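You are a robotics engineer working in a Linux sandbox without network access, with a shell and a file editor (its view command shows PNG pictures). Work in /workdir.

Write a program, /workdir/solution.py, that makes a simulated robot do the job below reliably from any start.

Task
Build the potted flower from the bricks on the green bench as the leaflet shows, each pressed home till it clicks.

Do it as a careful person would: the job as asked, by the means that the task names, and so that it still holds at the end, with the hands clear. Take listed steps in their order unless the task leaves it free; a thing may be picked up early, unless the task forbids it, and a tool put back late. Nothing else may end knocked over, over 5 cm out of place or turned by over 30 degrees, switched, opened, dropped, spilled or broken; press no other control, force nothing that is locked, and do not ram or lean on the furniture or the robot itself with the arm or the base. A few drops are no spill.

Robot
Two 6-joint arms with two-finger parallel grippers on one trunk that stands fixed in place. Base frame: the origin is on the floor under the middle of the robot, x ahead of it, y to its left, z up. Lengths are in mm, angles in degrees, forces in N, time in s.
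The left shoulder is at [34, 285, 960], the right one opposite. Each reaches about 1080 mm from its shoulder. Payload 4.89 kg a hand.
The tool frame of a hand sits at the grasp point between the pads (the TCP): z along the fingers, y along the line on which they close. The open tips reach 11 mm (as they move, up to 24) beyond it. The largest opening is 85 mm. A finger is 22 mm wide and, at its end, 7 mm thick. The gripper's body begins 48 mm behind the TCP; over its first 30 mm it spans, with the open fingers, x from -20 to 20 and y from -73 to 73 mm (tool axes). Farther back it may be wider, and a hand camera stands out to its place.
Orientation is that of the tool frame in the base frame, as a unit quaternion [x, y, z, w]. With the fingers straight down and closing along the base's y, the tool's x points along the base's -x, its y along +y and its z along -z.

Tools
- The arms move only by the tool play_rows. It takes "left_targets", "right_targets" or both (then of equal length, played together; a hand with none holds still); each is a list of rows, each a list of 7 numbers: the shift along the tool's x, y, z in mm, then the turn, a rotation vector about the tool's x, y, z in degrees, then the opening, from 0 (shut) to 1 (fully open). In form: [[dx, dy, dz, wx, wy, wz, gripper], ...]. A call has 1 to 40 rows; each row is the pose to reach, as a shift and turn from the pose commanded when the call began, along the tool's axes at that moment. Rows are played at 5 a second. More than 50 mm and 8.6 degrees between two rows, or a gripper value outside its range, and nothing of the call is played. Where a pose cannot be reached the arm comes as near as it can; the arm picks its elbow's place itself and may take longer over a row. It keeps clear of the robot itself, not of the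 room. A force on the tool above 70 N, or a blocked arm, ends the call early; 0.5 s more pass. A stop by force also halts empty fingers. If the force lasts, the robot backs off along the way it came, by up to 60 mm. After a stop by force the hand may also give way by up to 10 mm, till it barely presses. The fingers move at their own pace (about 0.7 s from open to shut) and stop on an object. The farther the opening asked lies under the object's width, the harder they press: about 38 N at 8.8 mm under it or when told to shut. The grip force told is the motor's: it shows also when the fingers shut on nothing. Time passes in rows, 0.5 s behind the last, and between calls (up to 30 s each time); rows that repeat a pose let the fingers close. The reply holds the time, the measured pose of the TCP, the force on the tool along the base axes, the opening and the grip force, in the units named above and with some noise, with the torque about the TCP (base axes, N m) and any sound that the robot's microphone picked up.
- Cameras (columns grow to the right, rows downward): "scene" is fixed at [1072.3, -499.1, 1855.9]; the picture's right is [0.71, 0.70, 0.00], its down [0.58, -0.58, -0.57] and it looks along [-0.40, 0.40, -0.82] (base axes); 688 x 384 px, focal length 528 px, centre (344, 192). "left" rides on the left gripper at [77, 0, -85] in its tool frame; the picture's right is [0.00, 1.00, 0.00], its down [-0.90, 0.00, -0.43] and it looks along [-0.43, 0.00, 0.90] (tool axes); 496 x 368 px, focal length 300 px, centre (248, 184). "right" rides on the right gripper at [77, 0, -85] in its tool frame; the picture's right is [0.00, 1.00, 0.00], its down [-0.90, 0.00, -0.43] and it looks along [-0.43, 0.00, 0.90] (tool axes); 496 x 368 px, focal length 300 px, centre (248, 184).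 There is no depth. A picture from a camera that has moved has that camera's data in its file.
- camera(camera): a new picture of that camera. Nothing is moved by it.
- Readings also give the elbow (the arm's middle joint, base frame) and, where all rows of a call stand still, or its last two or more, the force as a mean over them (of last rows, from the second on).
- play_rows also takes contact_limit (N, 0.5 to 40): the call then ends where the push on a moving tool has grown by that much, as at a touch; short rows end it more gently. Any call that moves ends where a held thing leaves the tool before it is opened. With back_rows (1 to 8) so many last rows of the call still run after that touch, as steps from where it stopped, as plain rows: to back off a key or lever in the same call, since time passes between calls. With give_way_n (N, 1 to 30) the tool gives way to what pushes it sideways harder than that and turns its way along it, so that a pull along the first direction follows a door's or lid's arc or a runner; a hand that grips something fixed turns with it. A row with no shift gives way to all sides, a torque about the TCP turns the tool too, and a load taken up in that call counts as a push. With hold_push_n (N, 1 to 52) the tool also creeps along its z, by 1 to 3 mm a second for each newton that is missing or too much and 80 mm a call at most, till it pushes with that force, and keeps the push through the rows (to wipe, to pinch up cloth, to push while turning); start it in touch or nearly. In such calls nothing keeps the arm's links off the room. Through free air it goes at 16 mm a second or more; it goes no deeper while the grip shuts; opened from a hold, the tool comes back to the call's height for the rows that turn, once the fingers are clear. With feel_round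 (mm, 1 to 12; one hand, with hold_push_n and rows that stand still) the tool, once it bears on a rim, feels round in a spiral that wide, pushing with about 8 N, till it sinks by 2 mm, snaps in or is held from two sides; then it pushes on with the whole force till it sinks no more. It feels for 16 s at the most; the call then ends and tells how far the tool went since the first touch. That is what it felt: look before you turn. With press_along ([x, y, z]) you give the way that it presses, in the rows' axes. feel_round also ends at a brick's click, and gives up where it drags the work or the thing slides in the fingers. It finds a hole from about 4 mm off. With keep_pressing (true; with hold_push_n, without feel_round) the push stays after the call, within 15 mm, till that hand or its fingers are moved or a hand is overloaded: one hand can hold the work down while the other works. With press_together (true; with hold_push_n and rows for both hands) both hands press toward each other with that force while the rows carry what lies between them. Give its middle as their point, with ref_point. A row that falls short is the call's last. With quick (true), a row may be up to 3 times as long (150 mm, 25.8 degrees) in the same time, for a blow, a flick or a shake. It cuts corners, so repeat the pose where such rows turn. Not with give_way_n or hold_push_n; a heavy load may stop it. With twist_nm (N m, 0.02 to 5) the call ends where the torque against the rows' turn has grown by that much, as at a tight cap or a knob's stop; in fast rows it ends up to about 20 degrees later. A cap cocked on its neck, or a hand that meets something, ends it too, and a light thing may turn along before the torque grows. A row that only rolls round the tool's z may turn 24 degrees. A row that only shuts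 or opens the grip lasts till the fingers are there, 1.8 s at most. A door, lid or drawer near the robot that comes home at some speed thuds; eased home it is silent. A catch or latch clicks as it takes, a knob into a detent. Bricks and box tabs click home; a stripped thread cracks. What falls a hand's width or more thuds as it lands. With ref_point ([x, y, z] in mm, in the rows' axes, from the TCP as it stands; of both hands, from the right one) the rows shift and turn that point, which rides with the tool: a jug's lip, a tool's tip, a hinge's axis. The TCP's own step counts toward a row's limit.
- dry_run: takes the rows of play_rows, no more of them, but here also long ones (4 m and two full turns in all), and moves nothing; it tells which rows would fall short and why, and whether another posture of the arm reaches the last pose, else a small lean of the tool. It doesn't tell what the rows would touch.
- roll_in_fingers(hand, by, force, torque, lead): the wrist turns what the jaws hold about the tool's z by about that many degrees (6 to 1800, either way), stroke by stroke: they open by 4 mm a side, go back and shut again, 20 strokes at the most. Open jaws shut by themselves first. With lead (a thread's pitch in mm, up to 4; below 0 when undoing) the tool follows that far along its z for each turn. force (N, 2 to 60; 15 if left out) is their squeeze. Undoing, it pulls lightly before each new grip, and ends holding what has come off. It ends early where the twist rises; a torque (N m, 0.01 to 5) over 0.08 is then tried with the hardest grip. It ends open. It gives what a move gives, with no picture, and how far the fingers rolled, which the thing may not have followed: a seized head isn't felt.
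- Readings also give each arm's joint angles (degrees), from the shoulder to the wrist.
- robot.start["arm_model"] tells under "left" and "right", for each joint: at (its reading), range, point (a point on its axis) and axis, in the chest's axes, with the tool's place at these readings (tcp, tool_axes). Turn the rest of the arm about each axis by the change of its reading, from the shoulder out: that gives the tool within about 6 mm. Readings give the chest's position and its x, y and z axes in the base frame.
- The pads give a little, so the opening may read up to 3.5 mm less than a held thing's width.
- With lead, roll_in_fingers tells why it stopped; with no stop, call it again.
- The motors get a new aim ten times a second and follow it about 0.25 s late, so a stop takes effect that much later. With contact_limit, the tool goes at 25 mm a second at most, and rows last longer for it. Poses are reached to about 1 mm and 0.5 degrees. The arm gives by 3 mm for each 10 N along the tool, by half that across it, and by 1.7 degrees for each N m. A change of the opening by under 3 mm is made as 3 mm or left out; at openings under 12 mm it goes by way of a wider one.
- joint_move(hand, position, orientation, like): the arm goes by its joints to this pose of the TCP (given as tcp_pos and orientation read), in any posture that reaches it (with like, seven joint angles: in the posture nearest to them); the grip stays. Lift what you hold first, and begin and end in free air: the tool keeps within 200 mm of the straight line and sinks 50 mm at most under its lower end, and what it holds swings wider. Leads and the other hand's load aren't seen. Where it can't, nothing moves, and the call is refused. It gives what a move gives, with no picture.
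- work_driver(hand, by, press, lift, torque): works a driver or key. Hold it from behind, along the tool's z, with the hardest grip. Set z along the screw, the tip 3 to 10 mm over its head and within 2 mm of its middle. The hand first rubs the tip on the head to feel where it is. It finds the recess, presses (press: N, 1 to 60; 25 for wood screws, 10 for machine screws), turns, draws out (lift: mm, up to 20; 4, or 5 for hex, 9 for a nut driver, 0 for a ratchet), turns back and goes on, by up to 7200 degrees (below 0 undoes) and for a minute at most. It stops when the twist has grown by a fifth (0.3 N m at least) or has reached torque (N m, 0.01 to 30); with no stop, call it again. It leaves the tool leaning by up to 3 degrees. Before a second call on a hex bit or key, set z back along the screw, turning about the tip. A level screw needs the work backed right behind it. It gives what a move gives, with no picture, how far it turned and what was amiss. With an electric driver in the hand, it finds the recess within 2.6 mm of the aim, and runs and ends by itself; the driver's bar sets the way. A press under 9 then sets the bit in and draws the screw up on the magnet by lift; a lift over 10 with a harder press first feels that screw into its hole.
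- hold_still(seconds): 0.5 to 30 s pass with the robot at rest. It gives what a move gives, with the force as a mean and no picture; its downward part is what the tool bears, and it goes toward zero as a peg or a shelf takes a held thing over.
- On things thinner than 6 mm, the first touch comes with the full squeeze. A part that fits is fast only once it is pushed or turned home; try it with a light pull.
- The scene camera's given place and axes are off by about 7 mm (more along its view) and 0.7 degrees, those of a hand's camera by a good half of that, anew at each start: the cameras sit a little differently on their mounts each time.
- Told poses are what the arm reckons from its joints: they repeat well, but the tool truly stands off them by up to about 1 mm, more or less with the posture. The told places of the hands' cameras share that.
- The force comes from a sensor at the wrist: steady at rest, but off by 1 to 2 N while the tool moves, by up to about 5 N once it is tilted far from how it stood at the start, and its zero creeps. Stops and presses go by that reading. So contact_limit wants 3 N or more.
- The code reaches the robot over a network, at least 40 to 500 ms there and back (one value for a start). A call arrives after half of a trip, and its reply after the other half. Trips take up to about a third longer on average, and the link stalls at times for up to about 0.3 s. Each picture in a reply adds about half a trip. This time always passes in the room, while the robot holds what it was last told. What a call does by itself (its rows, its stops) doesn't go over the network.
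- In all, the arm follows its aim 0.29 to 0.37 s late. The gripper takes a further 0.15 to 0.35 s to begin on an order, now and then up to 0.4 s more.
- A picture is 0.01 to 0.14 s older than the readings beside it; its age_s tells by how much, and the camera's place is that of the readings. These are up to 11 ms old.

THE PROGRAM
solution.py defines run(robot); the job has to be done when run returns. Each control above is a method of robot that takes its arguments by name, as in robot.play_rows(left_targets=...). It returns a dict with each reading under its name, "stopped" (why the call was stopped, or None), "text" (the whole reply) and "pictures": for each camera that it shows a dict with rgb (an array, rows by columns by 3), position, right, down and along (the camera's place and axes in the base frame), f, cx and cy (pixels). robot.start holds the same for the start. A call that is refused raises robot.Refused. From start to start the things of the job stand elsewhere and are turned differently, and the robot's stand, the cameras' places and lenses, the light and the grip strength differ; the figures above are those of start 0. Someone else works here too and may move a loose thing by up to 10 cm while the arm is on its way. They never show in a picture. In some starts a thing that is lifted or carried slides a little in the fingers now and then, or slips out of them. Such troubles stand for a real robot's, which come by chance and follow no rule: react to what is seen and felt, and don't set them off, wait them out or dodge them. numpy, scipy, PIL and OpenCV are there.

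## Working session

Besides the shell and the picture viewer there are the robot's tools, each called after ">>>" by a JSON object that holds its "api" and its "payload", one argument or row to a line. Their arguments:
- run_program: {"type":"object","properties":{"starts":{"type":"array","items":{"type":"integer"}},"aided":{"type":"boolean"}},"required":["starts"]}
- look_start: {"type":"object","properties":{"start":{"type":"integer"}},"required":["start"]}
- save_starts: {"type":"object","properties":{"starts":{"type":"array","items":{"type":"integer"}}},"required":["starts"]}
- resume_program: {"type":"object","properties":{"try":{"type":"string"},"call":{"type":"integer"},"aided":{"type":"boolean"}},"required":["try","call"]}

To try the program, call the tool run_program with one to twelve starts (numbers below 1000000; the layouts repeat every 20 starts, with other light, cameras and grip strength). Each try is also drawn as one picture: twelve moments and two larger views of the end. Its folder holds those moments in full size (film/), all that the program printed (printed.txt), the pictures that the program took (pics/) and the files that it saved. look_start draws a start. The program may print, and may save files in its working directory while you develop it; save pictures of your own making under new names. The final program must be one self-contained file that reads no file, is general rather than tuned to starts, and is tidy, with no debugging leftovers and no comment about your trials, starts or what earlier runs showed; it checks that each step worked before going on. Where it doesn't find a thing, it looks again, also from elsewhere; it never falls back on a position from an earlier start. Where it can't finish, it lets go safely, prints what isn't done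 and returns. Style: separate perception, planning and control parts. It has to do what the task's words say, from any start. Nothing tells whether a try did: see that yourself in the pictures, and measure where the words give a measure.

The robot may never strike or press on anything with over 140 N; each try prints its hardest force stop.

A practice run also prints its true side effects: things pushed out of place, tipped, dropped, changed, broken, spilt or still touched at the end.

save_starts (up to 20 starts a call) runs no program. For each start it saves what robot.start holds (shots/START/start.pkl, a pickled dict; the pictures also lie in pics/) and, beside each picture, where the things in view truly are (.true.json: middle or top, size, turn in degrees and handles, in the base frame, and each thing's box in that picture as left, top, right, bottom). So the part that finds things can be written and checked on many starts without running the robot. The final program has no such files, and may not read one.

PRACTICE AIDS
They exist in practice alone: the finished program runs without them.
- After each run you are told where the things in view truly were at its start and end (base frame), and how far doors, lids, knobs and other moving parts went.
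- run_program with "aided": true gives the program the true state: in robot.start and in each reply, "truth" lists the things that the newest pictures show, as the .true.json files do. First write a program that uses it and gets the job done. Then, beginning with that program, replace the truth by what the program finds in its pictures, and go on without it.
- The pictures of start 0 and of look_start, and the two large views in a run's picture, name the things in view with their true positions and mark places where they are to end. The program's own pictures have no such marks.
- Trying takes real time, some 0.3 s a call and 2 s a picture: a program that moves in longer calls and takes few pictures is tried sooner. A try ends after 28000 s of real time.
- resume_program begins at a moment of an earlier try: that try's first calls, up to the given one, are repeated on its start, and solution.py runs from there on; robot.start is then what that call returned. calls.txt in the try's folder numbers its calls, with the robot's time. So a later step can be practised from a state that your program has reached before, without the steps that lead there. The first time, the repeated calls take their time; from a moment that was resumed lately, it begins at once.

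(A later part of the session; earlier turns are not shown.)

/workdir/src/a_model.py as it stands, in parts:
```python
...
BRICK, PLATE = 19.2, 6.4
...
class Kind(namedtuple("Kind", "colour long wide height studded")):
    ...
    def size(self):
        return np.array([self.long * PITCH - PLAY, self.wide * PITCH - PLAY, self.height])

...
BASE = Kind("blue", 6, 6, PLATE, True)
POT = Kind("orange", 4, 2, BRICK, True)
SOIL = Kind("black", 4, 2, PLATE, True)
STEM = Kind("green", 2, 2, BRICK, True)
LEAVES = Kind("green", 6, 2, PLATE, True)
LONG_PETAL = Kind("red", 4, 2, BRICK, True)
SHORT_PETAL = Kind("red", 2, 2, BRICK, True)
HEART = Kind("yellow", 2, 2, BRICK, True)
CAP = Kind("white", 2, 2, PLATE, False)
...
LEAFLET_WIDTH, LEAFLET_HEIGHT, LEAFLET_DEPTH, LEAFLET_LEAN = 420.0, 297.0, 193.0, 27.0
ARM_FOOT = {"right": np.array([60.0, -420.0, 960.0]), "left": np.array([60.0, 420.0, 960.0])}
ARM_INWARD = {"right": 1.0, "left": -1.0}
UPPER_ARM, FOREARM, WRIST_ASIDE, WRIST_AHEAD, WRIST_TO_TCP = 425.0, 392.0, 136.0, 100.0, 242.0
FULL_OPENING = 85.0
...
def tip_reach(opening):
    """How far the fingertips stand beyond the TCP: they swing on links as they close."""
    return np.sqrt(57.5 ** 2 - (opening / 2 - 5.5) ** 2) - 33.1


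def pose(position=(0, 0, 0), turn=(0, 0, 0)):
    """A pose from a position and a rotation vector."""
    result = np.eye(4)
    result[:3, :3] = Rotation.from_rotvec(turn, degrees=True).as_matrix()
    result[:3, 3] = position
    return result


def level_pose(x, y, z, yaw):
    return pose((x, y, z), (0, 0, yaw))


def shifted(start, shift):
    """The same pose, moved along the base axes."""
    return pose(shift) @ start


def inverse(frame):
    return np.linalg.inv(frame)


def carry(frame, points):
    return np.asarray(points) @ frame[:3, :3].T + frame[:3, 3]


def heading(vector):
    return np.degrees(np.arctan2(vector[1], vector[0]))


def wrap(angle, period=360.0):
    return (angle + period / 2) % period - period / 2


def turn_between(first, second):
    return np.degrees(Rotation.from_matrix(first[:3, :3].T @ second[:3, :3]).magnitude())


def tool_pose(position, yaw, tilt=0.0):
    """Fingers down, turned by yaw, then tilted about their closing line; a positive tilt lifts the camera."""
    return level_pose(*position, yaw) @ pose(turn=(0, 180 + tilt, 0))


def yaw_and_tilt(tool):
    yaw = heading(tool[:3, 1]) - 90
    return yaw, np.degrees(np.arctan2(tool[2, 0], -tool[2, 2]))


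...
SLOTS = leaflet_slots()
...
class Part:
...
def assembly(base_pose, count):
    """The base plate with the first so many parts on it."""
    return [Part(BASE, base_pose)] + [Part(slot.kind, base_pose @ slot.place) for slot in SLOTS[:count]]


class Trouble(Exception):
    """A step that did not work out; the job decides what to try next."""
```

```bash
cd /workdir/src; cat > c_plan.py <<'EOF'

# ======================================================================================================
# Planning
# ======================================================================================================

ROW_SHIFT, ROW_TURN = 40.0, 7.5
ROLL_LIMIT = 172.0
TRAVEL_MARGIN = 8.0


def arm_links(side, tools):
    """For a stack of tool poses: whether the arm reaches them, its heading, and balls that cover it."""
    foot, inward = ARM_FOOT[side], ARM_INWARD[side]
    approach = tools[:, :3, 2]
    wrist = tools[:, :3, 3] - WRIST_TO_TCP * approach - foot
    spread = np.maximum(np.hypot(wrist[:, 0], wrist[:, 1]), WRIST_ASIDE + 1)
    azimuth = np.arctan2(wrist[:, 1], wrist[:, 0]) - inward * np.arcsin(WRIST_ASIDE / spread)
    out = np.stack([np.cos(azimuth), np.sin(azimuth), 0 * azimuth], 1)
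    across = np.stack([-np.sin(azimuth), np.cos(azimuth), 0 * azimuth], 1)
    ahead = np.cross(approach, across)
    ahead /= np.maximum(np.linalg.norm(ahead, axis=1, keepdims=True), 1e-6)
    aside = inward * across
    knuckle = wrist - WRIST_AHEAD * ahead
    forearm_end = knuckle - WRIST_ASIDE * aside
    span = np.linalg.norm(forearm_end, axis=1)
    rise = np.arctan2(forearm_end[:, 2], np.sum(forearm_end * out, 1))
    rise += np.arccos(np.clip((UPPER_ARM ** 2 + span ** 2 - FOREARM ** 2) / (2 * UPPER_ARM * span), -1, 1))
    elbow = UPPER_ARM * (out * np.cos(rise)[:, None] + np.outer(np.sin(rise), (0, 0, 1)))
    roll = np.degrees(np.arctan2(np.sum(tools[:, :3, 1] * ahead, 1), np.sum(tools[:, :3, 1] * across, 1)))
    reached = ((span < UPPER_ARM + FOREARM - 3) & (span > 150) & (np.abs(roll) < ROLL_LIMIT)
               & (np.abs(np.sum(approach * across, 1)) < 0.93))
    links = ((138 * aside, elbow + 138 * aside, 56, 11), (elbow, elbow + 160 * aside, 60, 4),
             (elbow, forearm_end, 46, 12), (forearm_end - 15 * aside, knuckle, 45, 5),
             (knuckle - 15 * ahead, wrist, 44, 4), (wrist - 20 * approach, wrist + 125 * approach, 42, 6))
    centres = [a + (b - a) * t for a, b, _, count in links for t in np.linspace(0, 1, count)]
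    radii = [radius for _, _, radius, count in links for _ in range(count)]
    return reached, np.degrees(azimuth), np.stack(centres, 1) + foot, np.array(radii, float)


@lru_cache(maxsize=None)
def hand_balls(opening):
    """Balls (x, y, z, radius in the tool frame) that cover the fingers, and those that cover the rest."""
    half, tip = opening / 2, tip_reach(opening)
    fingers = [(x, side * (half + radius), tip - back, radius) for side in (-1, 1)
               for back, radius in ((3.5, 3.5), (9, 4), (15, 5), (22, 6), (30, 7))
               for x in np.linspace(radius - 11, 11 - radius, 4)]
    joint, knuckle = np.array([half + 22, tip - 51]), np.array([59, -80])
    body = [(x, side * y, z, 10) for side in (-1, 1) for x in (-9, 9)
            for y, z in [(half + 11, tip - 40)] + [joint + (knuckle - joint) * t for t in (0, 0.33, 0.66, 1)]]
    body += [(0, y, -70, 22) for y in (-36, -12, 12, 36)] + [(0, 0, -100, 39), (50, 0, -105, 20)]
    body += [(84, y, -97, 27) for y in (-10, 10)]
    return np.array(fingers), np.array(body, float)


def part_balls(kind, in_hand):
    """Balls in the tool frame that cover the underside of a held part."""
    grid = [(x, y, 3.0) for x in np.linspace(-1, 1, 2 * kind.long + 1) * (kind.size[0] / 2 - 3)
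            for y in np.linspace(-1, 1, 3) * (kind.size[1] / 2 - 3)]
    return np.c_[carry(in_hand, grid), np.full(len(grid), 3.0)]


def place_balls(tools, balls):
    return np.einsum("nij,mj->nmi", tools[:, :3, :3], balls[:, :3]) + tools[:, None, :3, 3]


def box_gaps(centres, radii, boxes):
    """Per pose, the least gap between its balls and any of the boxes."""
    gaps = np.full(len(centres), 1e3)
    for frame, half in boxes:
        outside = np.abs((centres - frame[:3, 3]) @ frame[:3, :3]) - half
        distance = np.linalg.norm(np.maximum(outside, 0), axis=2) + np.minimum(outside.max(2), 0)
        gaps = np.minimum(gaps, (distance - radii).min(1))
    return gaps


def leaflet_boxes(foot):
    """The leaning board and the prop behind it; its frame is in the middle of the board's lower edge."""
    board = foot @ pose(turn=(-LEAFLET_LEAN, 0, 0)) @ pose((0, 2, LEAFLET_HEIGHT / 2))
    prop = foot @ pose((0, LEAFLET_DEPTH - 55, 75))
    return [(board, np.array([LEAFLET_WIDTH / 2 + 6, 8, LEAFLET_HEIGHT / 2 + 6])),
            (prop, np.array([LEAFLET_WIDTH / 2 + 6, 60, 75]))]


def glide(side, start, goal, shift=ROW_SHIFT, turn=ROW_TURN):
    """Poses on the way from start to goal, one for each row, turning the way the wrist allows."""
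    azimuths = arm_links(side, np.stack([start, goal]))[1]
    angles = np.array([yaw_and_tilt(start), yaw_and_tilt(goal)])
    angles[:, 0] = azimuths + wrap(angles[:, 0] - azimuths)
    way, swing = goal[:3, 3] - start[:3, 3], angles[1] - angles[0]
    count = max(1, int(np.ceil(max(np.linalg.norm(way) / shift, np.linalg.norm(swing) / turn))))
    shares = np.array([1.0]) if count == 1 else np.append((np.arange(count) + 0.5) / count, 1)
    return [tool_pose(start[:3, 3] + way * t, *(angles[0] + swing * t)) for t in shares[:-1]] + [goal]


class Room:
    """What an arm has to keep clear of."""

    def __init__(self, bench, boxes):
        self.bench, self.boxes = bench, boxes

    def gaps(self, side, tools, opening, held=None):
        """Per tool pose: the gap left by the fingers and what they hold, and that of the rest of the arm."""
        tools = np.asarray(tools)
        reached, _, centres, radii = arm_links(side, tools)
        fingers, body = hand_balls(round(opening))
        if held is not None:
            fingers = np.vstack([fingers, part_balls(held.kind, held.pose)])
        centres = np.concatenate([centres, place_balls(tools, body)], 1)
        radii = np.concatenate([radii, body[:, 3]])
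        arm_gap = np.minimum(box_gaps(centres, radii, self.boxes), (centres[..., 2] - radii).min(1) - self.bench)
        finger_gap = box_gaps(place_balls(tools, fingers), fingers[:, 3], self.boxes)
        return finger_gap, np.where(reached, arm_gap, -1e3)

    def gap(self, side, tools, opening, held=None):
        return np.minimum(*self.gaps(side, tools, opening, held))

    def route(self, side, start, goal, opening, held=None):
        """The lowest clear way from start to goal as a list of row poses, or None."""
        ends = self.gap(side, [start, goal], opening, held)
        if ends[1] < 0:
            return None
        needed = min(TRAVEL_MARGIN, ends.min() - 0.5)
        lowest = max(start[2, 3], goal[2, 3])
        for height in lowest + np.array([0, 25, 50, 80, 120, 170, 230, 300]):
            for pull in (0.0, 0.1, 0.25):
                over = [shifted(end, np.append(pull * (ARM_FOOT[side] - end[:3, 3])[:2], height - end[2, 3]))
                        for end in (start, goal)]
                corners = [start, *over, goal]
                legs = [(a, b) for a, b in zip(corners, corners[1:]) if not np.allclose(a, b, atol=1e-3)]
                fine = [tool for a, b in legs for tool in glide(side, a, b, 15.0)] or [goal]
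                if self.gap(side, fine, opening, held).min() >= needed:
                    return [tool for a, b in legs for tool in glide(side, a, b)] or [goal]
        return None

EOF
cat > /workdir/dev/t_ik.py <<'EOF'
exec(open('/workdir/src/a_model.py').read());exec(open('/workdir/src/c_plan.py').read())
import pickle
np.set_printoptions(suppress=True,precision=1)
for s in (0,11,19):
    d=pickle.load(open(f'/workdir/shots/{s}/start.pkl','rb'))
    for h in ('left','right'):
        T=pose(d[h+'_tcp_pos']);T[:3,:3]=Rotation.from_quat(d[h+'_orientation']).as_matrix()
        ok,az,c,r=arm_links(h,T[None]);print(ok,az,d[h+'_joint angles'][0],c[0,11],d[h+'_elbow'])
T=pose([604.3, 223.4, 903.4]);T[:3,:3]=Rotation.from_quat([0.487, 0.52, 0.513, -0.479]).as_matrix()
ok,az,c,r=arm_links('right',T[None]);print(ok,az,c[0,11],(c[0,:,2]-r).min(),'true elbow 419.9, -244.1, 1102.1')
EOF
python3 /workdir/dev/t_ik.py
```

```text
[ True] [-10.8] 11.1 [  85.1  415.2 1384.2] [84.2, 408.0, 1383.9]
[ True] [0.] 0.2 [ 125.4 -420.  1379.9] [126.1, -412.8, 1380.1]
[ True] [-37.3] 37.5 [ 180.5  328.1 1357.1] [176.2, 321.9, 1357.0]
[ True] [-34.5] -34.2 [ -36.8 -353.4 1368.4] [-32.0, -349.1, 1368.9]
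[ True] [8.2] -8.0 [ 161.   434.5 1372.6] [162.0, 427.1, 1372.9]
[ True] [19.] 19.3 [ 141.4 -391.9 1376.2] [140.0, -385.0, 1376.0]
[ True] [24.8] [ 423.5 -251.9 1102.1] 748.0918922671924 true elbow 419.9, -244.1, 1102.1
```

```bash
cd /workdir/src; cat > d_control.py <<'EOF'

# ======================================================================================================
# Control
# ======================================================================================================

class Hand:
    """One arm. Every move is reckoned from the measured pose, so errors do not add up."""

    def __init__(self, robot, side):
        self.robot, self.side = robot, side
        self.reading = robot.start
        self.asked_opening = FULL_OPENING
        self.clicks = 0

    def read(self, name):
        return self.reading[f"{self.side}_{name}"]

    @property
    def pose(self):
        tool = pose(self.read("tcp_pos"))
        tool[:3, :3] = Rotation.from_quat(self.read("orientation")).as_matrix()
        return tool

    @property
    def opening(self):
        return self.read("width")

    @property
    def force(self):
        return np.array(self.reading.get(f"{self.side}_mean force", self.read("contact_force")))

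    def note(self, reply):
        self.reading = reply
        self.clicks += "click" in str(reply.get("heard", ""))
        return reply

    def play(self, tools, opening=None, **options):
        """Plays one row for each pose; tells why the call was stopped, or None."""
        if opening is not None:
            self.asked_opening = float(np.clip(opening, 0, FULL_OPENING))
        steps = inverse(self.pose) @ np.array(tools)
        turns = Rotation.from_matrix(steps[:, :3, :3]).as_rotvec(degrees=True)
        rows = np.c_[steps[:, :3, 3], turns, np.full(len(steps), self.asked_opening / FULL_OPENING)]
        try:
            return self.note(self.robot.play_rows(**{f"{self.side}_targets": rows.tolist()}, **options))["stopped"]
        except self.robot.Refused as refusal:
            raise Trouble(f"a move was refused: {refusal}") from refusal

    def follow(self, tools, opening=None):
        """Goes through free air and comes to rest at the last pose."""
        goal, tools = tools[-1], list(tools)
        while tools:
            count = next((i for i, tool in enumerate(tools) if i == 38 or turn_between(self.pose, tool) > 160),
                         len(tools))
            leg, tools = tools[:count], tools[count:]
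            stopped = self.play(leg + [leg[-1]] * 2, opening)
            if stopped:
                raise Trouble(f"the {self.side} arm {stopped}")
        if np.linalg.norm(self.pose[:3, 3] - goal[:3, 3]) > 8 or turn_between(self.pose, goal) > 3:
            raise Trouble(f"the {self.side} arm fell short of its goal")

    def move(self, goal, opening=None, shift=ROW_SHIFT):
        self.follow(glide(self.side, self.pose, goal, shift), opening)

    def rise(self, height, opening=None):
        self.move(shifted(self.pose, (0, 0, height)), opening, 15.0)

    def feel(self, goal, limit, shift=4.0):
        """Goes slowly toward the goal; tells whether a touch ended the move."""
        return bool(self.play(glide(self.side, self.pose, goal, shift), contact_limit=limit))

    def set_fingers(self, opening, lift=0.0):
        self.play([shifted(self.pose, (0, 0, lift))] * 4, opening)

    def rest(self, seconds=0.5):
        self.note(self.robot.hold_still(seconds=seconds))

    def picture(self):
        return self.robot.camera(camera=self.side)["pictures"][self.side]

EOF
cat > /workdir/dev/exp1.py <<'EOF'
import pickle
LOG=[]
NAMES={'blue base plate':BASE,'orange two-by-four brick':POT,'black two-by-four building plate':SOIL,'green two-by-two brick':STEM,'green two-by-six building plate':LEAVES,'red two-by-four brick':LONG_PETAL,'red two-by-two brick':SHORT_PETAL,'yellow two-by-two brick':HEART,'white two-by-two building tile':CAP}
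def parts_of(truth): return [Part(NAMES[t['name']],level_pose(*t['centre'][:2],t['foot_top_z'][0],t['yaw'])) for t in truth if t['name'] in NAMES]
LEAF={526.4:(529,225,0),469.8:(560,-180,-42),533.3:(584,193,-2),540.1:(615,164,0),572.4:(545,212,-1),569.1:(633,225,1.5),613.5:(595,168,0),527.0:(480,179,-5)}
def run(robot):
    try: main(robot)
    finally: pickle.dump(LOG,open('log.pkl','wb'))
def main(robot):
    rng=np.random.default_rng(1)
    R=Hand(robot,'right');L=Hand(robot,'left')
    lf=LEAF[robot.start['left_tcp_pos'][0]]; leaf=leaflet_boxes(level_pose(lf[0],lf[1],740,lf[2]))
    def snap(tag,cam='right',**kw):
        r=robot.camera(camera=cam); LOG.append(dict(tag=tag,pic=r['pictures'][cam],truth=r['truth'],reading={k:v for k,v in R.reading.items() if k not in('pictures','truth')},**kw)); return r['truth']
    L.move(shifted(L.pose,(0,0,1200-L.pose[2,3]))); L.move(tool_pose((250,560,1250),30))
    R.move(tool_pose((350,-560,1200),-30))
    parts=parts_of(snap('scene','scene'))
    base=[p for p in parts if p.kind==BASE][0]; parts.remove(base); built=0
    def room(skip=None): return Room(740,leaf+[p.box for p in parts+assembly(base.pose,built) if p is not skip])
    def travel(goal,op=None,held=None,skip=None):
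        w=room(skip).route('right',R.pose,goal,R.opening if op is None else op,held)
        if w is None: raise Trouble('no route')
        R.follow(w,op)
    c=base.pose[:3,3]; th=lf[2]; ax=np.array([np.cos(np.radians(th)),np.sin(np.radians(th)),0])
    for d in (-200,0,180):
        travel(tool_pose(c+ax*d+(0,0,320),th)); snap('survey')
    for d in (-220,-70,80,200):
        try: travel(tool_pose(c+ax*d+(0,0,200),th)); snap('survey2')
        except Trouble as e: print(e)
    for y,h in ((-135,90),(-45,60),(45,90),(135,60)):
        travel(tool_pose(c+(0,0,h),th+y)); snap('calib')
    for slot in SLOTS:
      for attempt in range(2):
        best=None
        for p in parts:
            if p.kind!=slot.kind: continue
            for turn in (0,90,180,270):
                w=p.kind.size[1] if turn%180==0 else p.kind.size[0]
                if w>70: continue
                up=(6.5 if p.kind.height==BRICK else 0.8)+tip_reach(w)
                grip=tool_pose((0,0,up),turn)
                g=room(p).gap('right',[p.pose@grip,shifted(p.pose@grip,(0,0,50))],w+12).min()
                for sym in ((0,90,180,270) if p.kind.long==2 else (0,180)):
                    T=base.pose@slot.place@level_pose(0,0,0,sym)@grip
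                    f,a=room(p).gaps('right',[T,shifted(T,(0,0,40))],w+1)
                    if f.min()<-0.5 or a.min()<3 or g<0: continue
                    s=min(g,8)-abs(wrap(yaw_and_tilt(T)[0]-20))/50-abs(wrap(yaw_and_tilt(p.pose@grip)[0]-20))/50-(w>40)
                    if best is None or s>best[0]: best=(s,p,grip,sym,w,g)
        if best is None: print('no grasp',slot.kind); return
        _,p,grip,sym,w,g=best
        travel(shifted(p.pose@grip,(0,0,55)),w+12)
        t=parts_of(snap('pick',kind=tuple(p.kind)))
        q=min([x for x in t if x.kind==p.kind],key=lambda x:np.linalg.norm(x.middle-p.middle),default=None)
        if q is None or np.linalg.norm(q.middle-p.middle)>3:
            print('MOVED',p.kind,p.middle,q and q.middle)
            if q: p.pose=q.pose
            continue
        break
      if True:
        R.move(shifted(p.pose@grip,(0,0,20))); st=R.feel(p.pose@grip,8)
        R.set_fingers(0); w0=R.opening
        held=Part(p.kind,inverse(R.pose)@p.pose); parts.remove(p)
        held.pose=inverse(tool_pose((0,0,R.pose[2,3]-740),yaw_and_tilt(grip)[0]))
        R.rise(30)
        def goal(): return base.pose@slot.place@level_pose(0,0,0,sym)@inverse(held.pose)
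        travel(shifted(goal(),(0,0,30)),None,held)
        t=snap('place',built=built,kind=tuple(p.kind),held=held.pose,sym=sym)
        for x in parts_of(t):
            if x.kind==BASE:
                y=heading(x.pose[:3,0]); 
                if np.linalg.norm(x.middle-base.middle)>3: print('BASE MOVED',x.middle)
                base.pose=x.pose
        print('==',slot.step,p.kind,'gap %.1f'%g,'touch' if st else '','w',w0,R.opening,R.read('grip_force'),[ (x['centre'],x['tilt']) for x in t if NAMES.get(x['name'])==p.kind and x['centre'][2]>goal()[2,3]-20],np.round(R.pose[:3,3]))
        G=goal(); off=np.zeros(3)
        away=base.pose[:3,:3]@(slot.place[:3,3]*(1,1,0))/16
        if built and SLOTS[built-1].step==slot.step: off=away/np.linalg.norm(away)*1.5
        R.move(shifted(G,off+(0,0,22)))
        st=R.feel(shifted(G,off+(0,0,5.6)),5)
        R.move(shifted(G,(0,0,5.4)))
        c0=R.clicks
        def rep(tag,s): print('   ',tag,'d',np.round(R.pose[:3,3]-G[:3,3],1),'F',R.force,'click',R.clicks-c0,'t',R.reading['time_s'],(s or '')[:150],{k:v for k,v in R.reading.items() if not k.startswith(('left','right_','chest','right joints','stopped')) and k not in('text','pictures','truth','time_s','heard')})
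        rep('above',st and 'TOUCH')
        if built%2==0:
            s=R.play([R.pose]*20,hold_push_n=25,feel_round=3); rep('feel',s)
        else:
            for F in (6,12,18,24,32):
                s=R.play([R.pose]*6,hold_push_n=F); rep('push%d'%F,s)
                if R.clicks>c0: break
        if R.clicks==c0:
            s=R.play([R.pose]*20,hold_push_n=35,feel_round=4); rep('feel2',s)
        R.rest(); rep('rest','')
        R.set_fingers(w+12); rep('open','')
        built+=1
        R.rise(45); t=snap('check',built=built)
        for x in parts_of(t):
            if x.kind==BASE: base.pose=x.pose
        print('    base',base.pose[:2,3],heading(base.pose[:3,0]).round(),[(x['centre'],x['yaw'],x['tilt']) for x in t if NAMES.get(x['name'])==p.kind and x['centre'][2]>755-9*(p.kind.height<10)])
EOF
cd /workdir; cat src/a_model.py src/c_plan.py src/d_control.py dev/exp1.py > solution.py
```

```text
(no output)
```

>>> {"api": "run_program", "payload": {
  "starts": [0],
  "aided": true
}}

```text
start 0: the program crashed; ended at 154 s after 61 calls; force stops 0; side effects: none; picture: runs/006_start0/film.png
truly, at the start (base frame, mm): blue base plate middle [598.0, -29.0, 745.0], turned 171.0 degrees; orange two-by-four brick middle [569.0, 161.0, 752.0], turned -108.0 degrees; orange two-by-four brick middle [248.0, 155.0, 752.0], turned -85.0 degrees; orange two-by-four brick middle [636.0, 95.0, 752.0], turned 97.0 degrees; orange two-by-four brick middle [468.0, -115.0, 752.0], turned 131.0 degrees; black two-by-four building plate middle [650.0, -147.0, 745.0], turned 79.0 degrees; green two-by-two brick middle [358.0, -36.0, 752.0], turned 169.0 degrees; green two-by-six building plate middle [320.0, 111.0, 745.0], turned 61.0 degrees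; green two-by-two brick middle [485.0, 57.0, 752.0], turned -179.0 degrees; red two-by-four brick middle [739.0, -33.0, 752.0], turned -75.0 degrees; yellow two-by-two brick middle [464.0, 0.0, 752.0], turned -8.0 degrees; red two-by-two brick middle [404.0, 107.0, 752.0], turned 178.0 degrees; red two-by-two brick middle [773.0, 81.0, 752.0], turned -105.0 degrees; red two-by-four brick middle [707.0, 124.0, 752.0], turned 77.0 degrees; white two-by-two building tile middle [783.0, -138.0, 743.0], turned -135.0 degrees; brick leaflet middle [529.0, 321.0, 873.0], turned 0.0 degrees
truly, at the end (base frame, mm): blue base plate middle [602.0, -27.0, 745.0], turned 170.0 degrees; orange two-by-four brick middle [604.0, -11.0, 761.0], turned 170.0 degrees; orange two-by-four brick middle [248.0, 155.0, 752.0], turned -85.0 degrees; orange two-by-four brick middle [599.0, -43.0, 758.0], turned 170.0 degrees; orange two-by-four brick middle [468.0, -115.0, 752.0], turned 131.0 degrees; black two-by-four building plate middle [650.0, -147.0, 745.0], turned 79.0 degrees; green two-by-two brick middle [485.0, 57.0, 752.0], turned -179.0 degrees; red two-by-four brick middle [739.0, -33.0, 752.0], turned -75.0 degrees; yellow two-by-two brick middle [464.0, 0.0, 752.0], turned -8.0 degrees; red two-by-two brick middle [404.0, 107.0, 752.0], turned 178.0 degrees; red two-by-two brick middle [773.0, 81.0, 752.0], turned -105.0 degrees; red two-by-four brick middle [707.0, 124.0, 752.0], turned 77.0 degrees; white two-by-two building tile middle [783.0, -138.0, 743.0], turned -135.0 degrees; brick leaflet middle [529.0, 321.0, 873.0], turned 0.0 degrees
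== 2 orange 2x4 brick gap 25.3  w 31.7 31.7 37.5 [([600.0, -14.0, 788.0], 0)] [600. -14. 806.]
    above d [-0.2  0.1  6.4] F [ 0.    0.3  -0.88] click 0 t 78.3  {}
    feel d [2.  1.2 2.5] F [-0.52  0.17  7.28] click 0 t 95.8  {'the right tool went since the first touch': [2.0, 1.1, -1.1]}
    feel2 d [2.7 1.8 2.3] F [-0.59  0.17  7.39] click 0 t 112.9  {'the right tool went since the first touch': [0.5, 0.6, -0.1]}
    rest d [2.7 1.6 2.3] F [-2.07  1.4   7.07] click 0 t 114.2  {}
    open d [2.8 1.5 2.3] F [-0.76  0.38 -0.46] click 0 t 116.7  {}
    base [601. -27.] 170.0 [([604.0, -12.0, 761.0], 170.0, 0)]
== 2 orange 2x4 brick gap 33.0  w 63.7 63.7 37.6 [([604.0, -12.0, 761.0], 0), ([248.0, 155.0, 752.0], 0), ([599.0, -44.0, 788.0], 1), ([468.0, -115.0, 752.0], 0)] [599. -43. 802.]
    above d [0.1 0.4 5.8] F [-0.42 -0.1  -0.07] click 0 t 139.8  {}
    push6 d [0.5 0.4 3.2] F [-1.13 -0.33  4.36] click 0 t 141.9  {}
    push12 d [0.8 0.5 2.9] F [-2.8  -1.15 10.8 ] click 0 t 144.1  {}
    push18 d [0.7 0.4 0.4] F [-2.12  0.13 15.19] click 0 t 146.2  {}
    push24 d [ 0.7  0.3 -0.1] F [-3.96 -0.83 22.01] click 1 t 148.3  {}
    rest d [ 0.8  0.4 -0.1] F [-3.81 -0.69 22.24] click 1 t 149.6  {}
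    open d [ 0.5  0.3 -0.1] F [-0.7   0.79 -0.28] click 1 t 152.1  {}
Traceback (most recent call last):
  File "solution.py", line 395, in run
    try: main(robot)
         ~~~~^^^^^^^
  File "solution.py", line 482, in main
    R.rise(45); t=snap('check',built=built)
    ~~~~~~^^^^
  File "solution.py", line 374, in rise
    self.move(shifted(self.pose, (0, 0, height)), opening, 15.0)
    ~~~~~~~~~^^^^^^^^^^^^^^^^^^^^^^^^^^^^^^^^^^^^^^^^^^^^^^^^^^^
  File "solution.py", line 371, in move
    self.follow(glide(self.side, self.pose, goal, shift), opening)
    ~~~~~~~~~~~^^^^^^^^^^^^^^^^^^^^^^^^^^^^^^^^^^^^^^^^^^^^^^^^^^^
  File "solution.py", line 368, in follow
    raise Trouble(f"the {self.side} arm fell short of its goal")
<run_path>.Trouble: the right arm fell short of its goal
```

```bash
cd /workdir; tail -5 runs/006_start0/calls.txt; cat > dev/wrap.py <<'EOF'

# ---- development logger (not part of the final program)
import pickle as _pickle
_run=run
CALLS=[]
class _Proxy:
    def __init__(s,r): s._r=r; s.start=r.start; s.Refused=r.Refused
    def __getattr__(s,n):
        f=getattr(s._r,n)
        def g(**kw):
            try: r=f(**kw)
            except Exception as e:
                CALLS.append((n,kw,{'refused':str(e)})); raise
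            CALLS.append((n,kw,r)); return r
        return g
def run(robot):
    try: _run(_Proxy(robot))
    finally: _pickle.dump(dict(start=robot.start,calls=CALLS),open('calls.pkl','wb'))
EOF
cat > solution.py <<'EOF'
def run(robot):
    print(robot.start['text'][:1500])
    r=robot.play_rows(right_targets=[[0,0,-15,0,0,0,76/85],[0,0,-30,0,0,0,76/85],[0,0,-45,0,0,0,76/85],[0,0,-45,0,0,0,76/85]])
    print(r['text'])
EOF
```

```text
57 146.2 s play_rows
58 148.3 s play_rows
59 149.6 s hold_still
60 152.1 s play_rows
61 154.2 s play_rows
```

>>> {"api": "resume_program", "payload": {
  "try": "runs/006_start0",
  "call": 60
}}

```text
start 0: the program ran to its end; ended at 154 s after 1 calls; force stops 0; side effects: none; picture: runs/007_start0/film.png
truly, at the start (base frame, mm): blue base plate middle [598.0, -29.0, 745.0], turned 171.0 degrees; orange two-by-four brick middle [569.0, 161.0, 752.0], turned -108.0 degrees; orange two-by-four brick middle [248.0, 155.0, 752.0], turned -85.0 degrees; orange two-by-four brick middle [636.0, 95.0, 752.0], turned 97.0 degrees; orange two-by-four brick middle [468.0, -115.0, 752.0], turned 131.0 degrees; black two-by-four building plate middle [650.0, -147.0, 745.0], turned 79.0 degrees; green two-by-two brick middle [358.0, -36.0, 752.0], turned 169.0 degrees; green two-by-six building plate middle [320.0, 111.0, 745.0], turned 61.0 degrees; green two-by-two brick middle [485.0, 57.0, 752.0], turned -179.0 degrees; red two-by-four brick middle [739.0, -33.0, 752.0], turned -75.0 degrees; yellow two-by-two brick middle [464.0, 0.0, 752.0], turned -8.0 degrees; red two-by-two brick middle [404.0, 107.0, 752.0], turned 178.0 degrees; red two-by-two brick middle [773.0, 81.0, 752.0], turned -105.0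 degrees; red two-by-four brick middle [707.0, 124.0, 752.0], turned 77.0 degrees; white two-by-two building tile middle [783.0, -138.0, 743.0], turned -135.0 degrees; brick leaflet middle [529.0, 321.0, 873.0], turned 0.0 degrees
truly, at the end (base frame, mm): blue base plate middle [602.0, -27.0, 745.0], turned 170.0 degrees; orange two-by-four brick middle [604.0, -11.0, 761.0], turned 170.0 degrees; orange two-by-four brick middle [248.0, 155.0, 752.0], turned -85.0 degrees; orange two-by-four brick middle [599.0, -43.0, 758.0], turned 170.0 degrees; orange two-by-four brick middle [468.0, -115.0, 752.0], turned 131.0 degrees; black two-by-four building plate middle [650.0, -147.0, 745.0], turned 79.0 degrees; green two-by-two brick middle [485.0, 57.0, 752.0], turned -179.0 degrees; red two-by-four brick middle [739.0, -33.0, 752.0], turned -75.0 degrees; yellow two-by-two brick middle [464.0, 0.0, 752.0], turned -8.0 degrees; red two-by-two brick middle [404.0, 107.0, 752.0], turned 178.0 degrees; red two-by-two brick middle [773.0, 81.0, 752.0], turned -105.0 degrees; red two-by-four brick middle [707.0, 124.0, 752.0], turned 77.0 degrees; white two-by-two building tile middle [783.0, -138.0, 743.0], turned -135.0 degrees; brick leaflet middle [529.0, 321.0, 873.0], turned 0.0 degrees
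time_s: 152.1
left_tcp_pos: [250.1, 560.2, 1250.1]
left_orientation: [-0.257, 0.966, -0.002, -0.001]
left_contact_force: [0.2, 0.3, 0.2]
left_mean force: [0.18, -0.05, 0.34]
left_torque: [-0.02, 0.02, 0.01]
left_width: 85.1
left_grip_force: 0.1
left_joint angles: [-71.0, -35.8, 0.0, 97.2, 61.1, 90.0, -41.2]
left_elbow: [-13.9, 183.0, 1305.0]
right_tcp_pos: [598.7, -42.5, 771.7]
right_orientation: [-0.64, 0.768, -0.001, 0.0]
right_contact_force: [-0.9, 0.7, -0.4]
right_mean force: [-0.7, 0.79, -0.28]
right_torque: [-0.09, -0.12, 0.01]
right_width: 76.6
right_grip_force: 0.2
right_joint angles: [23.3, 38.9, 0.0, 96.1, 135.0, 90.1, -56.3]
right_elbow: [302.0, -308.0, 1290.9]
right joints allow a turn about the tool's z of: [230.0, -110.0]
chest position: [-0.1, 0.0, 960.0]
chest axes: [[1.0, 0.0, 0.0], [0.0, 1.0, 0.0], [0.0, 0.0, 1.0]]
time_s: 153.8
left_tcp_pos: [250.1, 560.3, 1250.1]
left_orientation: [-0.257, 0.966, -0.002, -0.001]
left_contact_force: [-0.2, 0.1, 0.4]
left_torque: [-0.01, -0.02, 0.01]
left_width: 85.1
left_grip_force: 0.1
left_joint angles: [-71.0, -35.8, 0.0, 97.2, 61.1, 90.0, -41.2]
left_elbow: [-13.9, 183.0, 1305.0]
right_tcp_pos: [598.8, -42.3, 806.2]
right_orientation: [-0.64, 0.768, 0.003, -0.003]
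right_contact_force: [-0.4, 0.2, -0.2]
right_torque: [-0.03, -0.04, 0.0]
right_width: 76.6
right_grip_force: 0.1
right_joint angles: [23.2, 35.8, 0.0, 94.8, 130.2, 89.8, -56.4]
right_elbow: [285.9, -316.1, 1305.0]
right joints allow a turn about the tool's z of: [230.0, -110.0]
chest position: [-0.1, 0.0, 960.0]
chest axes: [[1.0, 0.0, 0.0], [0.0, 1.0, 0.0], [0.0, 0.0, 1.0]]
```

```bash
cd /workdir; python3 - <<'EOF'
s=open('dev/exp1.py').read()
a=s.index("        if built%2==0:"); b=s.index("        R.set_fingers(w+12)")
s=s[:a]+'''        mag=[1,0,2,0,1.5,0,2.5,1.5,2,1,1,0,0,1.5,1][built]; an=rng.uniform(0,6.28); e=mag*np.array([np.cos(an),np.sin(an),0])
        for e in (e,0*e):
            R.move(shifted(G,e+(0,0,5.4))); print('    offset',e.round(1))
            for F in (4,8,12,18,24,32):
                s=R.play([R.pose]*6,hold_push_n=F); rep('push%d'%F,s)
                if R.clicks>c0 or (F==12 and R.pose[2,3]-G[2,3]>3.8): break
            s=R.play([R.pose]*6,hold_push_n=1); rep('unload',s)
            if R.clicks>c0: break
'''+s[b:]
s=s.replace("rep('above',st and 'TOUCH')","st and print('TOUCH')").replace("; rep('open','')","")
s=s.replace("'F',R.force,'click',R.clicks-c0,'t',R.reading['time_s'],","'F',R.force.round(1),'click'*(R.clicks-c0),")
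open('dev/exp1.py','w').write(s)
EOF
cat src/a_model.py src/c_plan.py src/d_control.py dev/exp1.py dev/wrap.py > solution.py
```

```text
(no output)
```

>>> {"api": "run_program", "payload": {
  "starts": [0,17],
  "aided": true
}}

```text
start 0: the program ran to its end; ended at 700 s after 361 calls; force stops 0; side effects: none; picture: runs/008_start0/film.png
truly, at the start (base frame, mm): blue base plate middle [598.0, -29.0, 745.0], turned 171.0 degrees; orange two-by-four brick middle [569.0, 161.0, 752.0], turned -108.0 degrees; orange two-by-four brick middle [248.0, 155.0, 752.0], turned -85.0 degrees; orange two-by-four brick middle [636.0, 95.0, 752.0], turned 97.0 degrees; orange two-by-four brick middle [468.0, -115.0, 752.0], turned 131.0 degrees; black two-by-four building plate middle [650.0, -147.0, 745.0], turned 79.0 degrees; green two-by-two brick middle [358.0, -36.0, 752.0], turned 169.0 degrees; green two-by-six building plate middle [320.0, 111.0, 745.0], turned 61.0 degrees; green two-by-two brick middle [485.0, 57.0, 752.0], turned -179.0 degrees; red two-by-four brick middle [739.0, -33.0, 752.0], turned -75.0 degrees; yellow two-by-two brick middle [464.0, 0.0, 752.0], turned -8.0 degrees; red two-by-two brick middle [404.0, 107.0, 752.0], turned 178.0 degrees; red two-by-two brick middle [773.0, 81.0, 752.0], turned -105.0 degrees; red two-by-four brick middle [707.0, 124.0, 752.0], turned 77.0 degrees; white two-by-two building tile middle [783.0, -138.0, 743.0], turned -135.0 degrees; brick leaflet middle [529.0, 321.0, 873.0], turned 0.0 degrees
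truly, at the end (base frame, mm): blue base plate middle [595.0, -30.0, 745.0], turned 171.0 degrees; orange two-by-four brick middle [597.0, -14.0, 758.0], turned 171.0 degrees; orange two-by-four brick middle [611.0, -32.0, 777.0], turned -99.0 degrees; orange two-by-four brick middle [592.0, -46.0, 758.0], turned 171.0 degrees; orange two-by-four brick middle [579.0, -28.0, 777.0], turned 81.0 degrees; black two-by-four building plate middle [597.0, -14.0, 790.0], turned 171.0 degrees; black two-by-four building plate middle [593.0, -46.0, 790.0], turned -9.0 degrees; green two-by-two brick middle [595.0, -30.0, 829.0], turned 171.0 degrees; green two-by-six building plate middle [595.0, -30.0, 816.0], turned -9.0 degrees; green two-by-two brick middle [595.0, -30.0, 803.0], turned 171.0 degrees; red two-by-four brick middle [595.0, -30.0, 886.0], turned 171.0 degrees; yellow two-by-two brick middle [595.0, -30.0, 867.0], turned -9.0 degrees; red two-by-two brick middle [627.0, -35.0, 867.0], turned 171.0 degrees; red two-by-two brick middle [564.0, -25.0, 867.0], turned -99.0 degrees; red two-by-four brick middle [595.0, -30.0, 848.0], turned -9.0 degrees; white two-by-two building tile middle [595.0, -30.0, 897.0], turned 171.0 degrees
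 0.3  3.2]   {}
    push8 d [ 0.5 -0.3  3. ] F [-1.3 -0.   7.5]   {}
    push12 d [ 0.5 -0.3  0.2] F [-0.3  0.7  9.3] click  {}
    unload d [ 0.4 -0.4  0.2] F [-0.4  0.4  2.7] click  {}
    base [596. -30.] 171.0 [([596.0, -30.0, 867.0], -9.0, 0)]
== 9 red 2x2 brick gap 38.0  w 31.7 31.7 37.9 [([626.0, -35.0, 897.0], 0)] [627. -35. 916.]
    offset [-0. -0.  0.]
    push4 d [-0.4  0.2  2.9] F [-0.9  0.7  2.8]   {}
    push8 d [-0.1  0.3  0.1] F [-1.5  0.2  5.3] click  {}
    unload d [-0.4  0.   0.1] F [-0.3  0.9  2.2] click  {}
    base [595. -30.] 171.0 [([627.0, -35.0, 867.0], 171.0, 0)]
== 9 red 2x2 brick gap 38.0  w 31.7 31.7 37.1 [([627.0, -35.0, 867.0], 0), ([564.0, -24.0, 897.0], 0)] [563. -24. 916.]
    offset [-0.  0.  0.]
    push4 d [-0.7 -0.2  2.5] F [-0.8  0.5  2.9]   {}
    push8 d [-0.4 -0.2  0.1] F [-1.8  0.   5.7] click  {}
    unload d [-0.4 -0.3  0.2] F [-1.   0.2  2.3] click  {}
    base [595. -30.] 171.0 [([627.0, -35.0, 867.0], 171.0, 0), ([563.0, -25.0, 867.0], -99.0, 0)]
== 10 red 2x4 brick gap 27.6  w 31.7 31.7 38.2 [([596.0, -31.0, 916.0], 0)] [595. -31. 935.]
    offset [ 0.4 -1.5  0. ]
    push4 d [ 0.3 -1.1  4.3] F [-0.5  0.4  3.7]   {}
    push8 d [ 0.4 -1.   4.2] F [-0.8  0.   7.6]   {}
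    push12 d [ 0.4 -1.   4.1] F [-1.4 -0.4 11.8]   {}
    unload d [ 0.3 -1.   4.4] F [-0.4  0.6  2.4]   {}
    offset [ 0. -0.  0.]
    push4 d [ 0.1 -0.5  3.4] F [-0.5  0.   3.3]   {}
    push8 d [ 0.2 -0.5  3.3] F [-1.4 -0.4  7.5]   {}
    push12 d [ 0.3 -0.4  3.1] F [-2.1 -0.9 11.4]   {}
    push18 d [ 0.3 -0.3  2.7] F [-3.3 -1.6 17.3]   {}
    push24 d [ 0.4 -0.2  0. ] F [-3.4 -1.5 21. ] click  {}
    unload d [ 0.3 -0.3  0.1] F [0.  0.6 3. ] click  {}
    base [595. -30.] 171.0 [([595.0, -30.0, 886.0], 171.0, 0), ([595.0, -30.0, 848.0], -9.0, 0)]
== 11 white 2x2 tile gap 32.3  w 31.7 31.7 37.8 [([597.0, -30.0, 928.0], 0)] [596. -30. 949.]
    offset [-0.3  0.9  0. ]
    push4 d [-0.3  1.   4.6] F [-0.7  0.9  3.5]   {}
    push8 d [-0.2  1.   4.5] F [-1.3  0.6  7.4]   {}
    push12 d [-0.1  1.1  4.4] F [-1.8 -0.2 11.4]   {}
    unload d [-0.2  1.1  4.5] F [-0.2  0.4  2.4]   {}
    offset [-0.  0.  0.]
    push4 d [-0.4  0.   3.5] F [-0.5  0.4  3.3]   {}
    push8 d [-0.3  0.   3.4] F [-1.  -0.1  7.3]   {}
    push12 d [-0.2  0.   3.1] F [-1.6 -0.5 11.1]   {}
    push18 d [-0.1 -0.1  0.3] F [-2.5 -0.8 15.5] click  {}
    unload d [-0.3 -0.2  0.4] F [-0.6  0.4  3.6] click  {}
    base [595. -30.] 171.0 [([595.0, -30.0, 897.0], 171.0, 0)]

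start 17: the program ran to its end; ended at 616 s after 318 calls; force stops 0; side effects: none; picture: runs/008_start17/film.png
truly, at the start (base frame, mm): blue base plate middle [629.0, -96.0, 745.0], turned 175.0 degrees; orange two-by-four brick middle [769.0, -136.0, 752.0], turned -33.0 degrees; orange two-by-four brick middle [523.0, -52.0, 752.0], turned 94.0 degrees; orange two-by-four brick middle [634.0, -208.0, 752.0], turned 167.0 degrees; orange two-by-four brick middle [367.0, -196.0, 752.0], turned -141.0 degrees; black two-by-four building plate middle [664.0, 25.0, 745.0], turned 107.0 degrees; black two-by-four building plate middle [476.0, -152.0, 745.0], turned -114.0 degrees; green two-by-two brick middle [339.0, 54.0, 752.0], turned 98.0 degrees; green two-by-six building plate middle [373.0, -32.0, 745.0], turned -41.0 degrees; green two-by-two brick middle [802.0, -204.0, 752.0], turned 104.0 degrees; red two-by-four brick middle [845.0, -34.0, 752.0], turned 168.0 degrees; yellow two-by-two brick middle [593.0, 120.0, 752.0], turned 5.0 degrees; red two-by-two brick middle [450.0, 112.0, 752.0], turned -87.0 degrees; red two-by-two brick middle [936.0, -127.0, 752.0], turned -53.0 degrees; red two-by-four brick middle [743.0, -52.0, 752.0], turned 103.0 degrees; white two-by-two building tile middle [522.0, 68.0, 743.0], turned -41.0 degrees
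truly, at the end (base frame, mm): blue base plate middle [566.0, -73.0, 745.0], turned 175.0 degrees; orange two-by-four brick middle [551.0, -72.0, 777.0], turned -95.0 degrees; orange two-by-four brick middle [565.0, -89.0, 758.0], turned 175.0 degrees; orange two-by-four brick middle [582.0, -74.0, 777.0], turned -95.0 degrees; black two-by-four building plate middle [568.0, -57.0, 790.0], turned 175.0 degrees; black two-by-four building plate middle [565.0, -89.0, 790.0], turned -5.0 degrees; green two-by-six building plate middle [298.0, -45.0, 745.0], turned -45.0 degrees; green two-by-two brick middle [567.0, -73.0, 803.0], turned 85.0 degrees; red two-by-four brick middle [631.0, -78.0, 773.0], turned 176.0 degrees; yellow two-by-two brick middle [650.0, -80.0, 788.0], turned -4.0 degrees; red two-by-two brick middle [667.0, -81.0, 760.0], turned -94.0 degrees; red two-by-two brick middle [936.0, -127.0, 752.0], turned -53.0 degrees; red two-by-four brick middle [743.0, -52.0, 752.0], turned 103.0 degrees; white two-by-two building tile middle [522.0, 68.0, 743.0], turned -41.0 degrees; brick leaflet middle [599.0, 266.0, 873.0], turned -1.0 degrees
630.0, -79.0, 878.0], 0)] [630. -79. 896.]
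    offset [1.  0.2 0. ]
    push4 d [1.3 0.7 1.9] F [-0.2 -0.5  3.1]   {}
    push8 d [1.5 0.9 1.8] F [-1.4 -0.9  7.5]   {}
    push12 d [1.5 0.8 1.8] F [-1.6 -0.3 10.9]   {}
    push18 d [1.7 0.9 1.8] F [-3.2 -1.7 17. ]   {}
    push24 d [1.8 0.9 1.7] F [-2.8 -0.7 22.8]   {}
    push32 d [1.8 1.  1.7] F [-2.9 -2.  30.8]   {}
    unload d [1.1 0.7 1.8] F [ 0.3 -0.2  5.8]   {}
    offset [0. 0. 0.]
    push4 d [-0.2  0.2  2. ] F [-0.9 -0.8  3. ]   {}
    push8 d [0.  0.2 2. ] F [-2.  -1.4  7.5]   {}
    push12 d [0.1 0.1 1.9] F [-2.4 -0.8 11. ]   {}
    push18 d [0.3 0.3 1.9] F [-4.2 -2.  16.8]   {}
    push24 d [0.5 0.2 1.7] F [-3.  -2.1 22.7]   {}
    push32 d [0.6 0.3 1.7] F [-4.2 -2.8 30.8]   {}
    unload d [-0.1  0.1  2. ] F [-0.  -1.   6.2]   {}
    base [631. -78.] 175.0 [([629.0, -79.0, 850.0], 175.0, 0)]
== 9 yellow 2x2 brick gap 35.6  w 31.7 31.7 36.4 [([630.0, -78.0, 898.0], 0)] [630. -78. 916.]
    offset [ 0. -1.  0.]
    push4 d [-0.2 -0.7  6.2] F [0.1 0.8 4.1]   {}
    push8 d [ 0.  -0.3  6.1] F [-0.1  0.8  7.2]   {}
    push12 d [ 0.  -0.5  6. ] F [-0.4  1.3 11.4]   {}
    unload d [-0.3 -1.2  6.7] F [0.2 0.  2.6]   {}
    offset [ 0. -0.  0.]
    push4 d [ 0.6 -0.2  5.8] F [-0.1 -1.4  4. ]   {}
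    push8 d [ 0.7 -0.3  5.8] F [-0.6 -1.5  7.3]   {}
    push12 d [ 0.9 -0.2  5.8] F [-1.1 -1.6 11.1]   {}
    unload d [0.3 0.  5.8] F [ 0.1 -0.6  2.4]   {}
    base [631. -78.] 175.0 [([631.0, -78.0, 872.0], -5.0, 2)]
== 9 red 2x2 brick gap 38.0  w 31.7 31.7 37.2 [([662.0, -81.0, 898.0], 0)] [662. -81. 916.]
    offset [-0. -0.  0.]
    push4 d [0.3 0.9 2.9] F [ 0.8 -1.   2.3]   {}
    push8 d [0.9 0.4 0.4] F [ 0.9 -0.7  5.6]   {}
    push12 d [ 0.7  0.5 -4.3] F [ 1.6 -1.   8.7]   {}
    push18 d [ 1.   0.4 -4.7] F [ 2.  -1.1 16.2]   {}
    push24 d [ 2.3  0.2 -9.1] F [ 4.8 -1.5 19.6]   {}
    push32 d [  0.1  -0.2 -28.5] F [ 4.7 -1.2 16.1]   {}
    unload d [  0.    0.1 -30.9] F [ 0.1 -0.6  0. ]   {}
    offset [-0. -0.  0.]
    push4 d [-0.7  0.2 -2.5] F [ 0.1 -0.5  0.4]   {}
    push8 d [ -0.6   0.3 -18.5] F [ 0.1 -0.6  0.7]   {}
    push12 d [  0.7   0.2 -41.9] F [ 0.8 -0.7  1.9]   {}
    push18 d [ -0.4   0.3 -53.5] F [ 1.9 -0.7  6.9]   {}
    push24 d [  0.2   0.1 -78.3] F [ 0.6 -0.6  4.7]   {}
    push32 d [   1.3   -0.3 -102.5] F [ 0.  -1.6  8.8]   {}
    unload d [  -0.3    0.3 -102. ] F [ 0.  -0.9  3.8]   {}
    base [566. -73.] 175.0 [([667.0, -81.0, 760.0], -94.0, 52)]
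no grasp red 2x2 brick
```

```bash
cd /workdir; for s in 0 17; do python3 - <<EOF
import re
out=[];cur=''
for l in open('runs/008_start$s/printed.txt'):
    l=l.strip()
    m=re.match(r'(push\d+|unload) d \[(.*?)\] F \[(.*?)\] ?(click)?',l)
    if m:
        d=m[2].split()
        if m[1]!='unload': cur+=f" {m[1][4:]}:{d[2]}"+('C' if m[4] else '')
        else: cur+=f' xy({d[0]},{d[1]})'
    elif l.startswith('offset'): cur+=' | '+l[7:].replace(' ','_')[:12]
    elif l.startswith('base'): pass
    elif l.startswith('=='): out.append(cur); cur=l[:60] if $s==17 else l[:22]
    else: cur+=' !'+l[:110]
out.append(cur);print('\n'.join(out[:10] if $s==17 else out))
EOF
done
```

```text
== 2 orange 2x4 brick  | [-1.__-0.1__ 4:3.1 8:3. 12:2.8 18:2.8 24:0.C xy(-0.3,-0.8)
== 2 orange 2x4 brick  | [_0._-0.__0. 4:3.4 8:3.2 12:3. 18:0.6 24:-0.2C xy(0.1,0.)
== 3 orange 2x4 brick  | [1.2_1.6_0._ 4:4.2 8:4.1 12:4.1 xy(1.1,1.9) | [0._0._0.] 4:3.2 8:3.1 12:2.9 18:2.6 24:-0.2C xy(-0.4,0.3)
== 3 orange 2x4 brick  | [_0._-0.__0. 4:4.4 8:4.4 12:2.9 18:2.8 24:-0.1C xy(-0.4,0.5)
== 4 black 2x4 plate g | [-0.6__1.4__ 4:4.4 8:4.4 12:4.3 xy(-0.4,1.8) | [-0.__0.__0. 4:3.6 8:3.3 12:3.2 18:2.8 24:-0.9C xy(0.2,-0.)
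== 4 black 2x4 plate g | [-0.__0.__0. 4:3.4 8:3.3 12:3.1 18:2.4 24:-1.4C xy(0.,0.2)
== 5 green 2x2 brick g | [_1.2_-2.2__ 4:4.1 8:4. 12:4. xy(1.9,-2.5) | [_0._-0.__0. 4:2.8 8:2.8 12:0.1C xy(-0.5,-0.1)
== 6 green 2x6 plate g | [-1.3__0.8__ 4:3.2 8:2.9 12:0.3C xy(-0.7,0.3)
== 7 green 2x2 brick g | [-1.9_-0.6__ 4:4.7 8:4.7 12:4.6 xy(-1.9,-0.4) | [-0._-0.__0. 4:3.5 8:3.2 12:0.3C xy(0.3,0.1) !MOVED red 2x4 brick [707.  124.  749.6] [705.   74.  749.6]
== 8 red 2x4 brick gap | [1.__0.2_0._ 4:4.2 8:4.2 12:4.2 xy(1.5,0.6) | [0._0._0.] 4:3.1 8:2.9 12:0.C xy(0.4,-0.6)
== 9 yellow 2x2 brick  | [_0._-1.__0. 4:3.2 8:3. 12:0.2C xy(0.4,-0.4)
== 9 red 2x2 brick gap | [-0._-0.__0. 4:2.9 8:0.1C xy(-0.4,0.)
== 9 red 2x2 brick gap | [-0.__0.__0. 4:2.5 8:0.1C xy(-0.4,-0.3)
== 10 red 2x4 brick ga | [_0.4_-1.5__ 4:4.3 8:4.2 12:4.1 xy(0.3,-1.) | [_0._-0.__0. 4:3.4 8:3.3 12:3.1 18:2.7 24:0.C xy(0.3,-0.3)
== 11 white 2x2 tile g | [-0.3__0.9__ 4:4.6 8:4.5 12:4.4 xy(-0.2,1.1) | [-0.__0.__0. 4:3.5 8:3.4 12:3.1 18:0.3C xy(-0.3,-0.2)

== 2 orange 2x4 brick gap 38.0  w 31.7 31.7 37.0 [([630.0, - | [-1.__-0.1__ 4:4.2 8:4.2 12:4.2 xy(-1.3,0.2) | [-0._-0.__0. 4:3.6 8:3.4 12:3.3 18:2.8 24:0.3C xy(0.6,-0.1)
== 2 orange 2x4 brick gap 35.0  w 63.5 63.5 37.0 [([769.0, - | [_0._-0.__0. 4:3.8 8:3.7 12:3.5 18:3. 24:0.1C xy(0.1,-0.1)
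== 3 orange 2x4 brick gap 31.8  w 31.7 31.7 36.0 [([646.0, - | [1.2_1.6_0._ 4:4.3 8:4.3 12:4.3 xy(1.3,1.5) | [0._0._0.] 4:3.8 8:3.4 12:3.3 18:2.8 24:0.1C xy(-0.,0.4)
== 3 orange 2x4 brick gap 16.0  w 63.5 63.5 35.9 [([614.0, - | [_0._-0.__0. 4:3.3 8:3.1 12:3. 18:2.7 24:-0.3C xy(-0.4,0.3)
== 4 black 2x4 plate gap 23.9  w 63.5 63.5 36.5 [([631.0, -8 | [-0.6__1.4__ 4:4.4 8:4.3 12:4.3 xy(-0.5,1.6) | [-0.__0.__0. 4:3.3 8:3.1 12:2.9 18:2.9 24:-0.2C xy(-0.2,-0.3)
== 4 black 2x4 plate gap 34.4  w 63.5 63.5 36.7 [([630.0, -8 | [-0.__0.__0. 4:3.9 8:3.7 12:3.5 18:3.2 24:0.C xy(0.5,0.1)
== 5 green 2x2 brick gap 38.0  w 31.7 31.7 36.7 [([629.0, -9 | [_1.2_-2.2__ 4:4.3 8:4.3 12:4.2 xy(1.5,-1.7) | [_0._-0.__0. 4:4. 8:3.9 12:3.9 xy(-0.5,-0.3)
== 6 green 2x6 plate gap 32.3  w 0.0 0.0 28.4 [] [630. -95.  !TOUCH | [-1.3__0.8__ 4:8.4 8:8.4 12:8.4 xy(-1.2,1.4) | [-0.__0.__0. 4:7. 8:6.5 12:4.8 xy(-0.1,-0.5)
== 7 green 2x2 brick gap 38.0  w 31.7 31.7 36.9 [([629.0, -7 | [-1.9_-0.6__ 4:-0.7 8:-1.6 12:-2.C xy(-2.3,0.)
```

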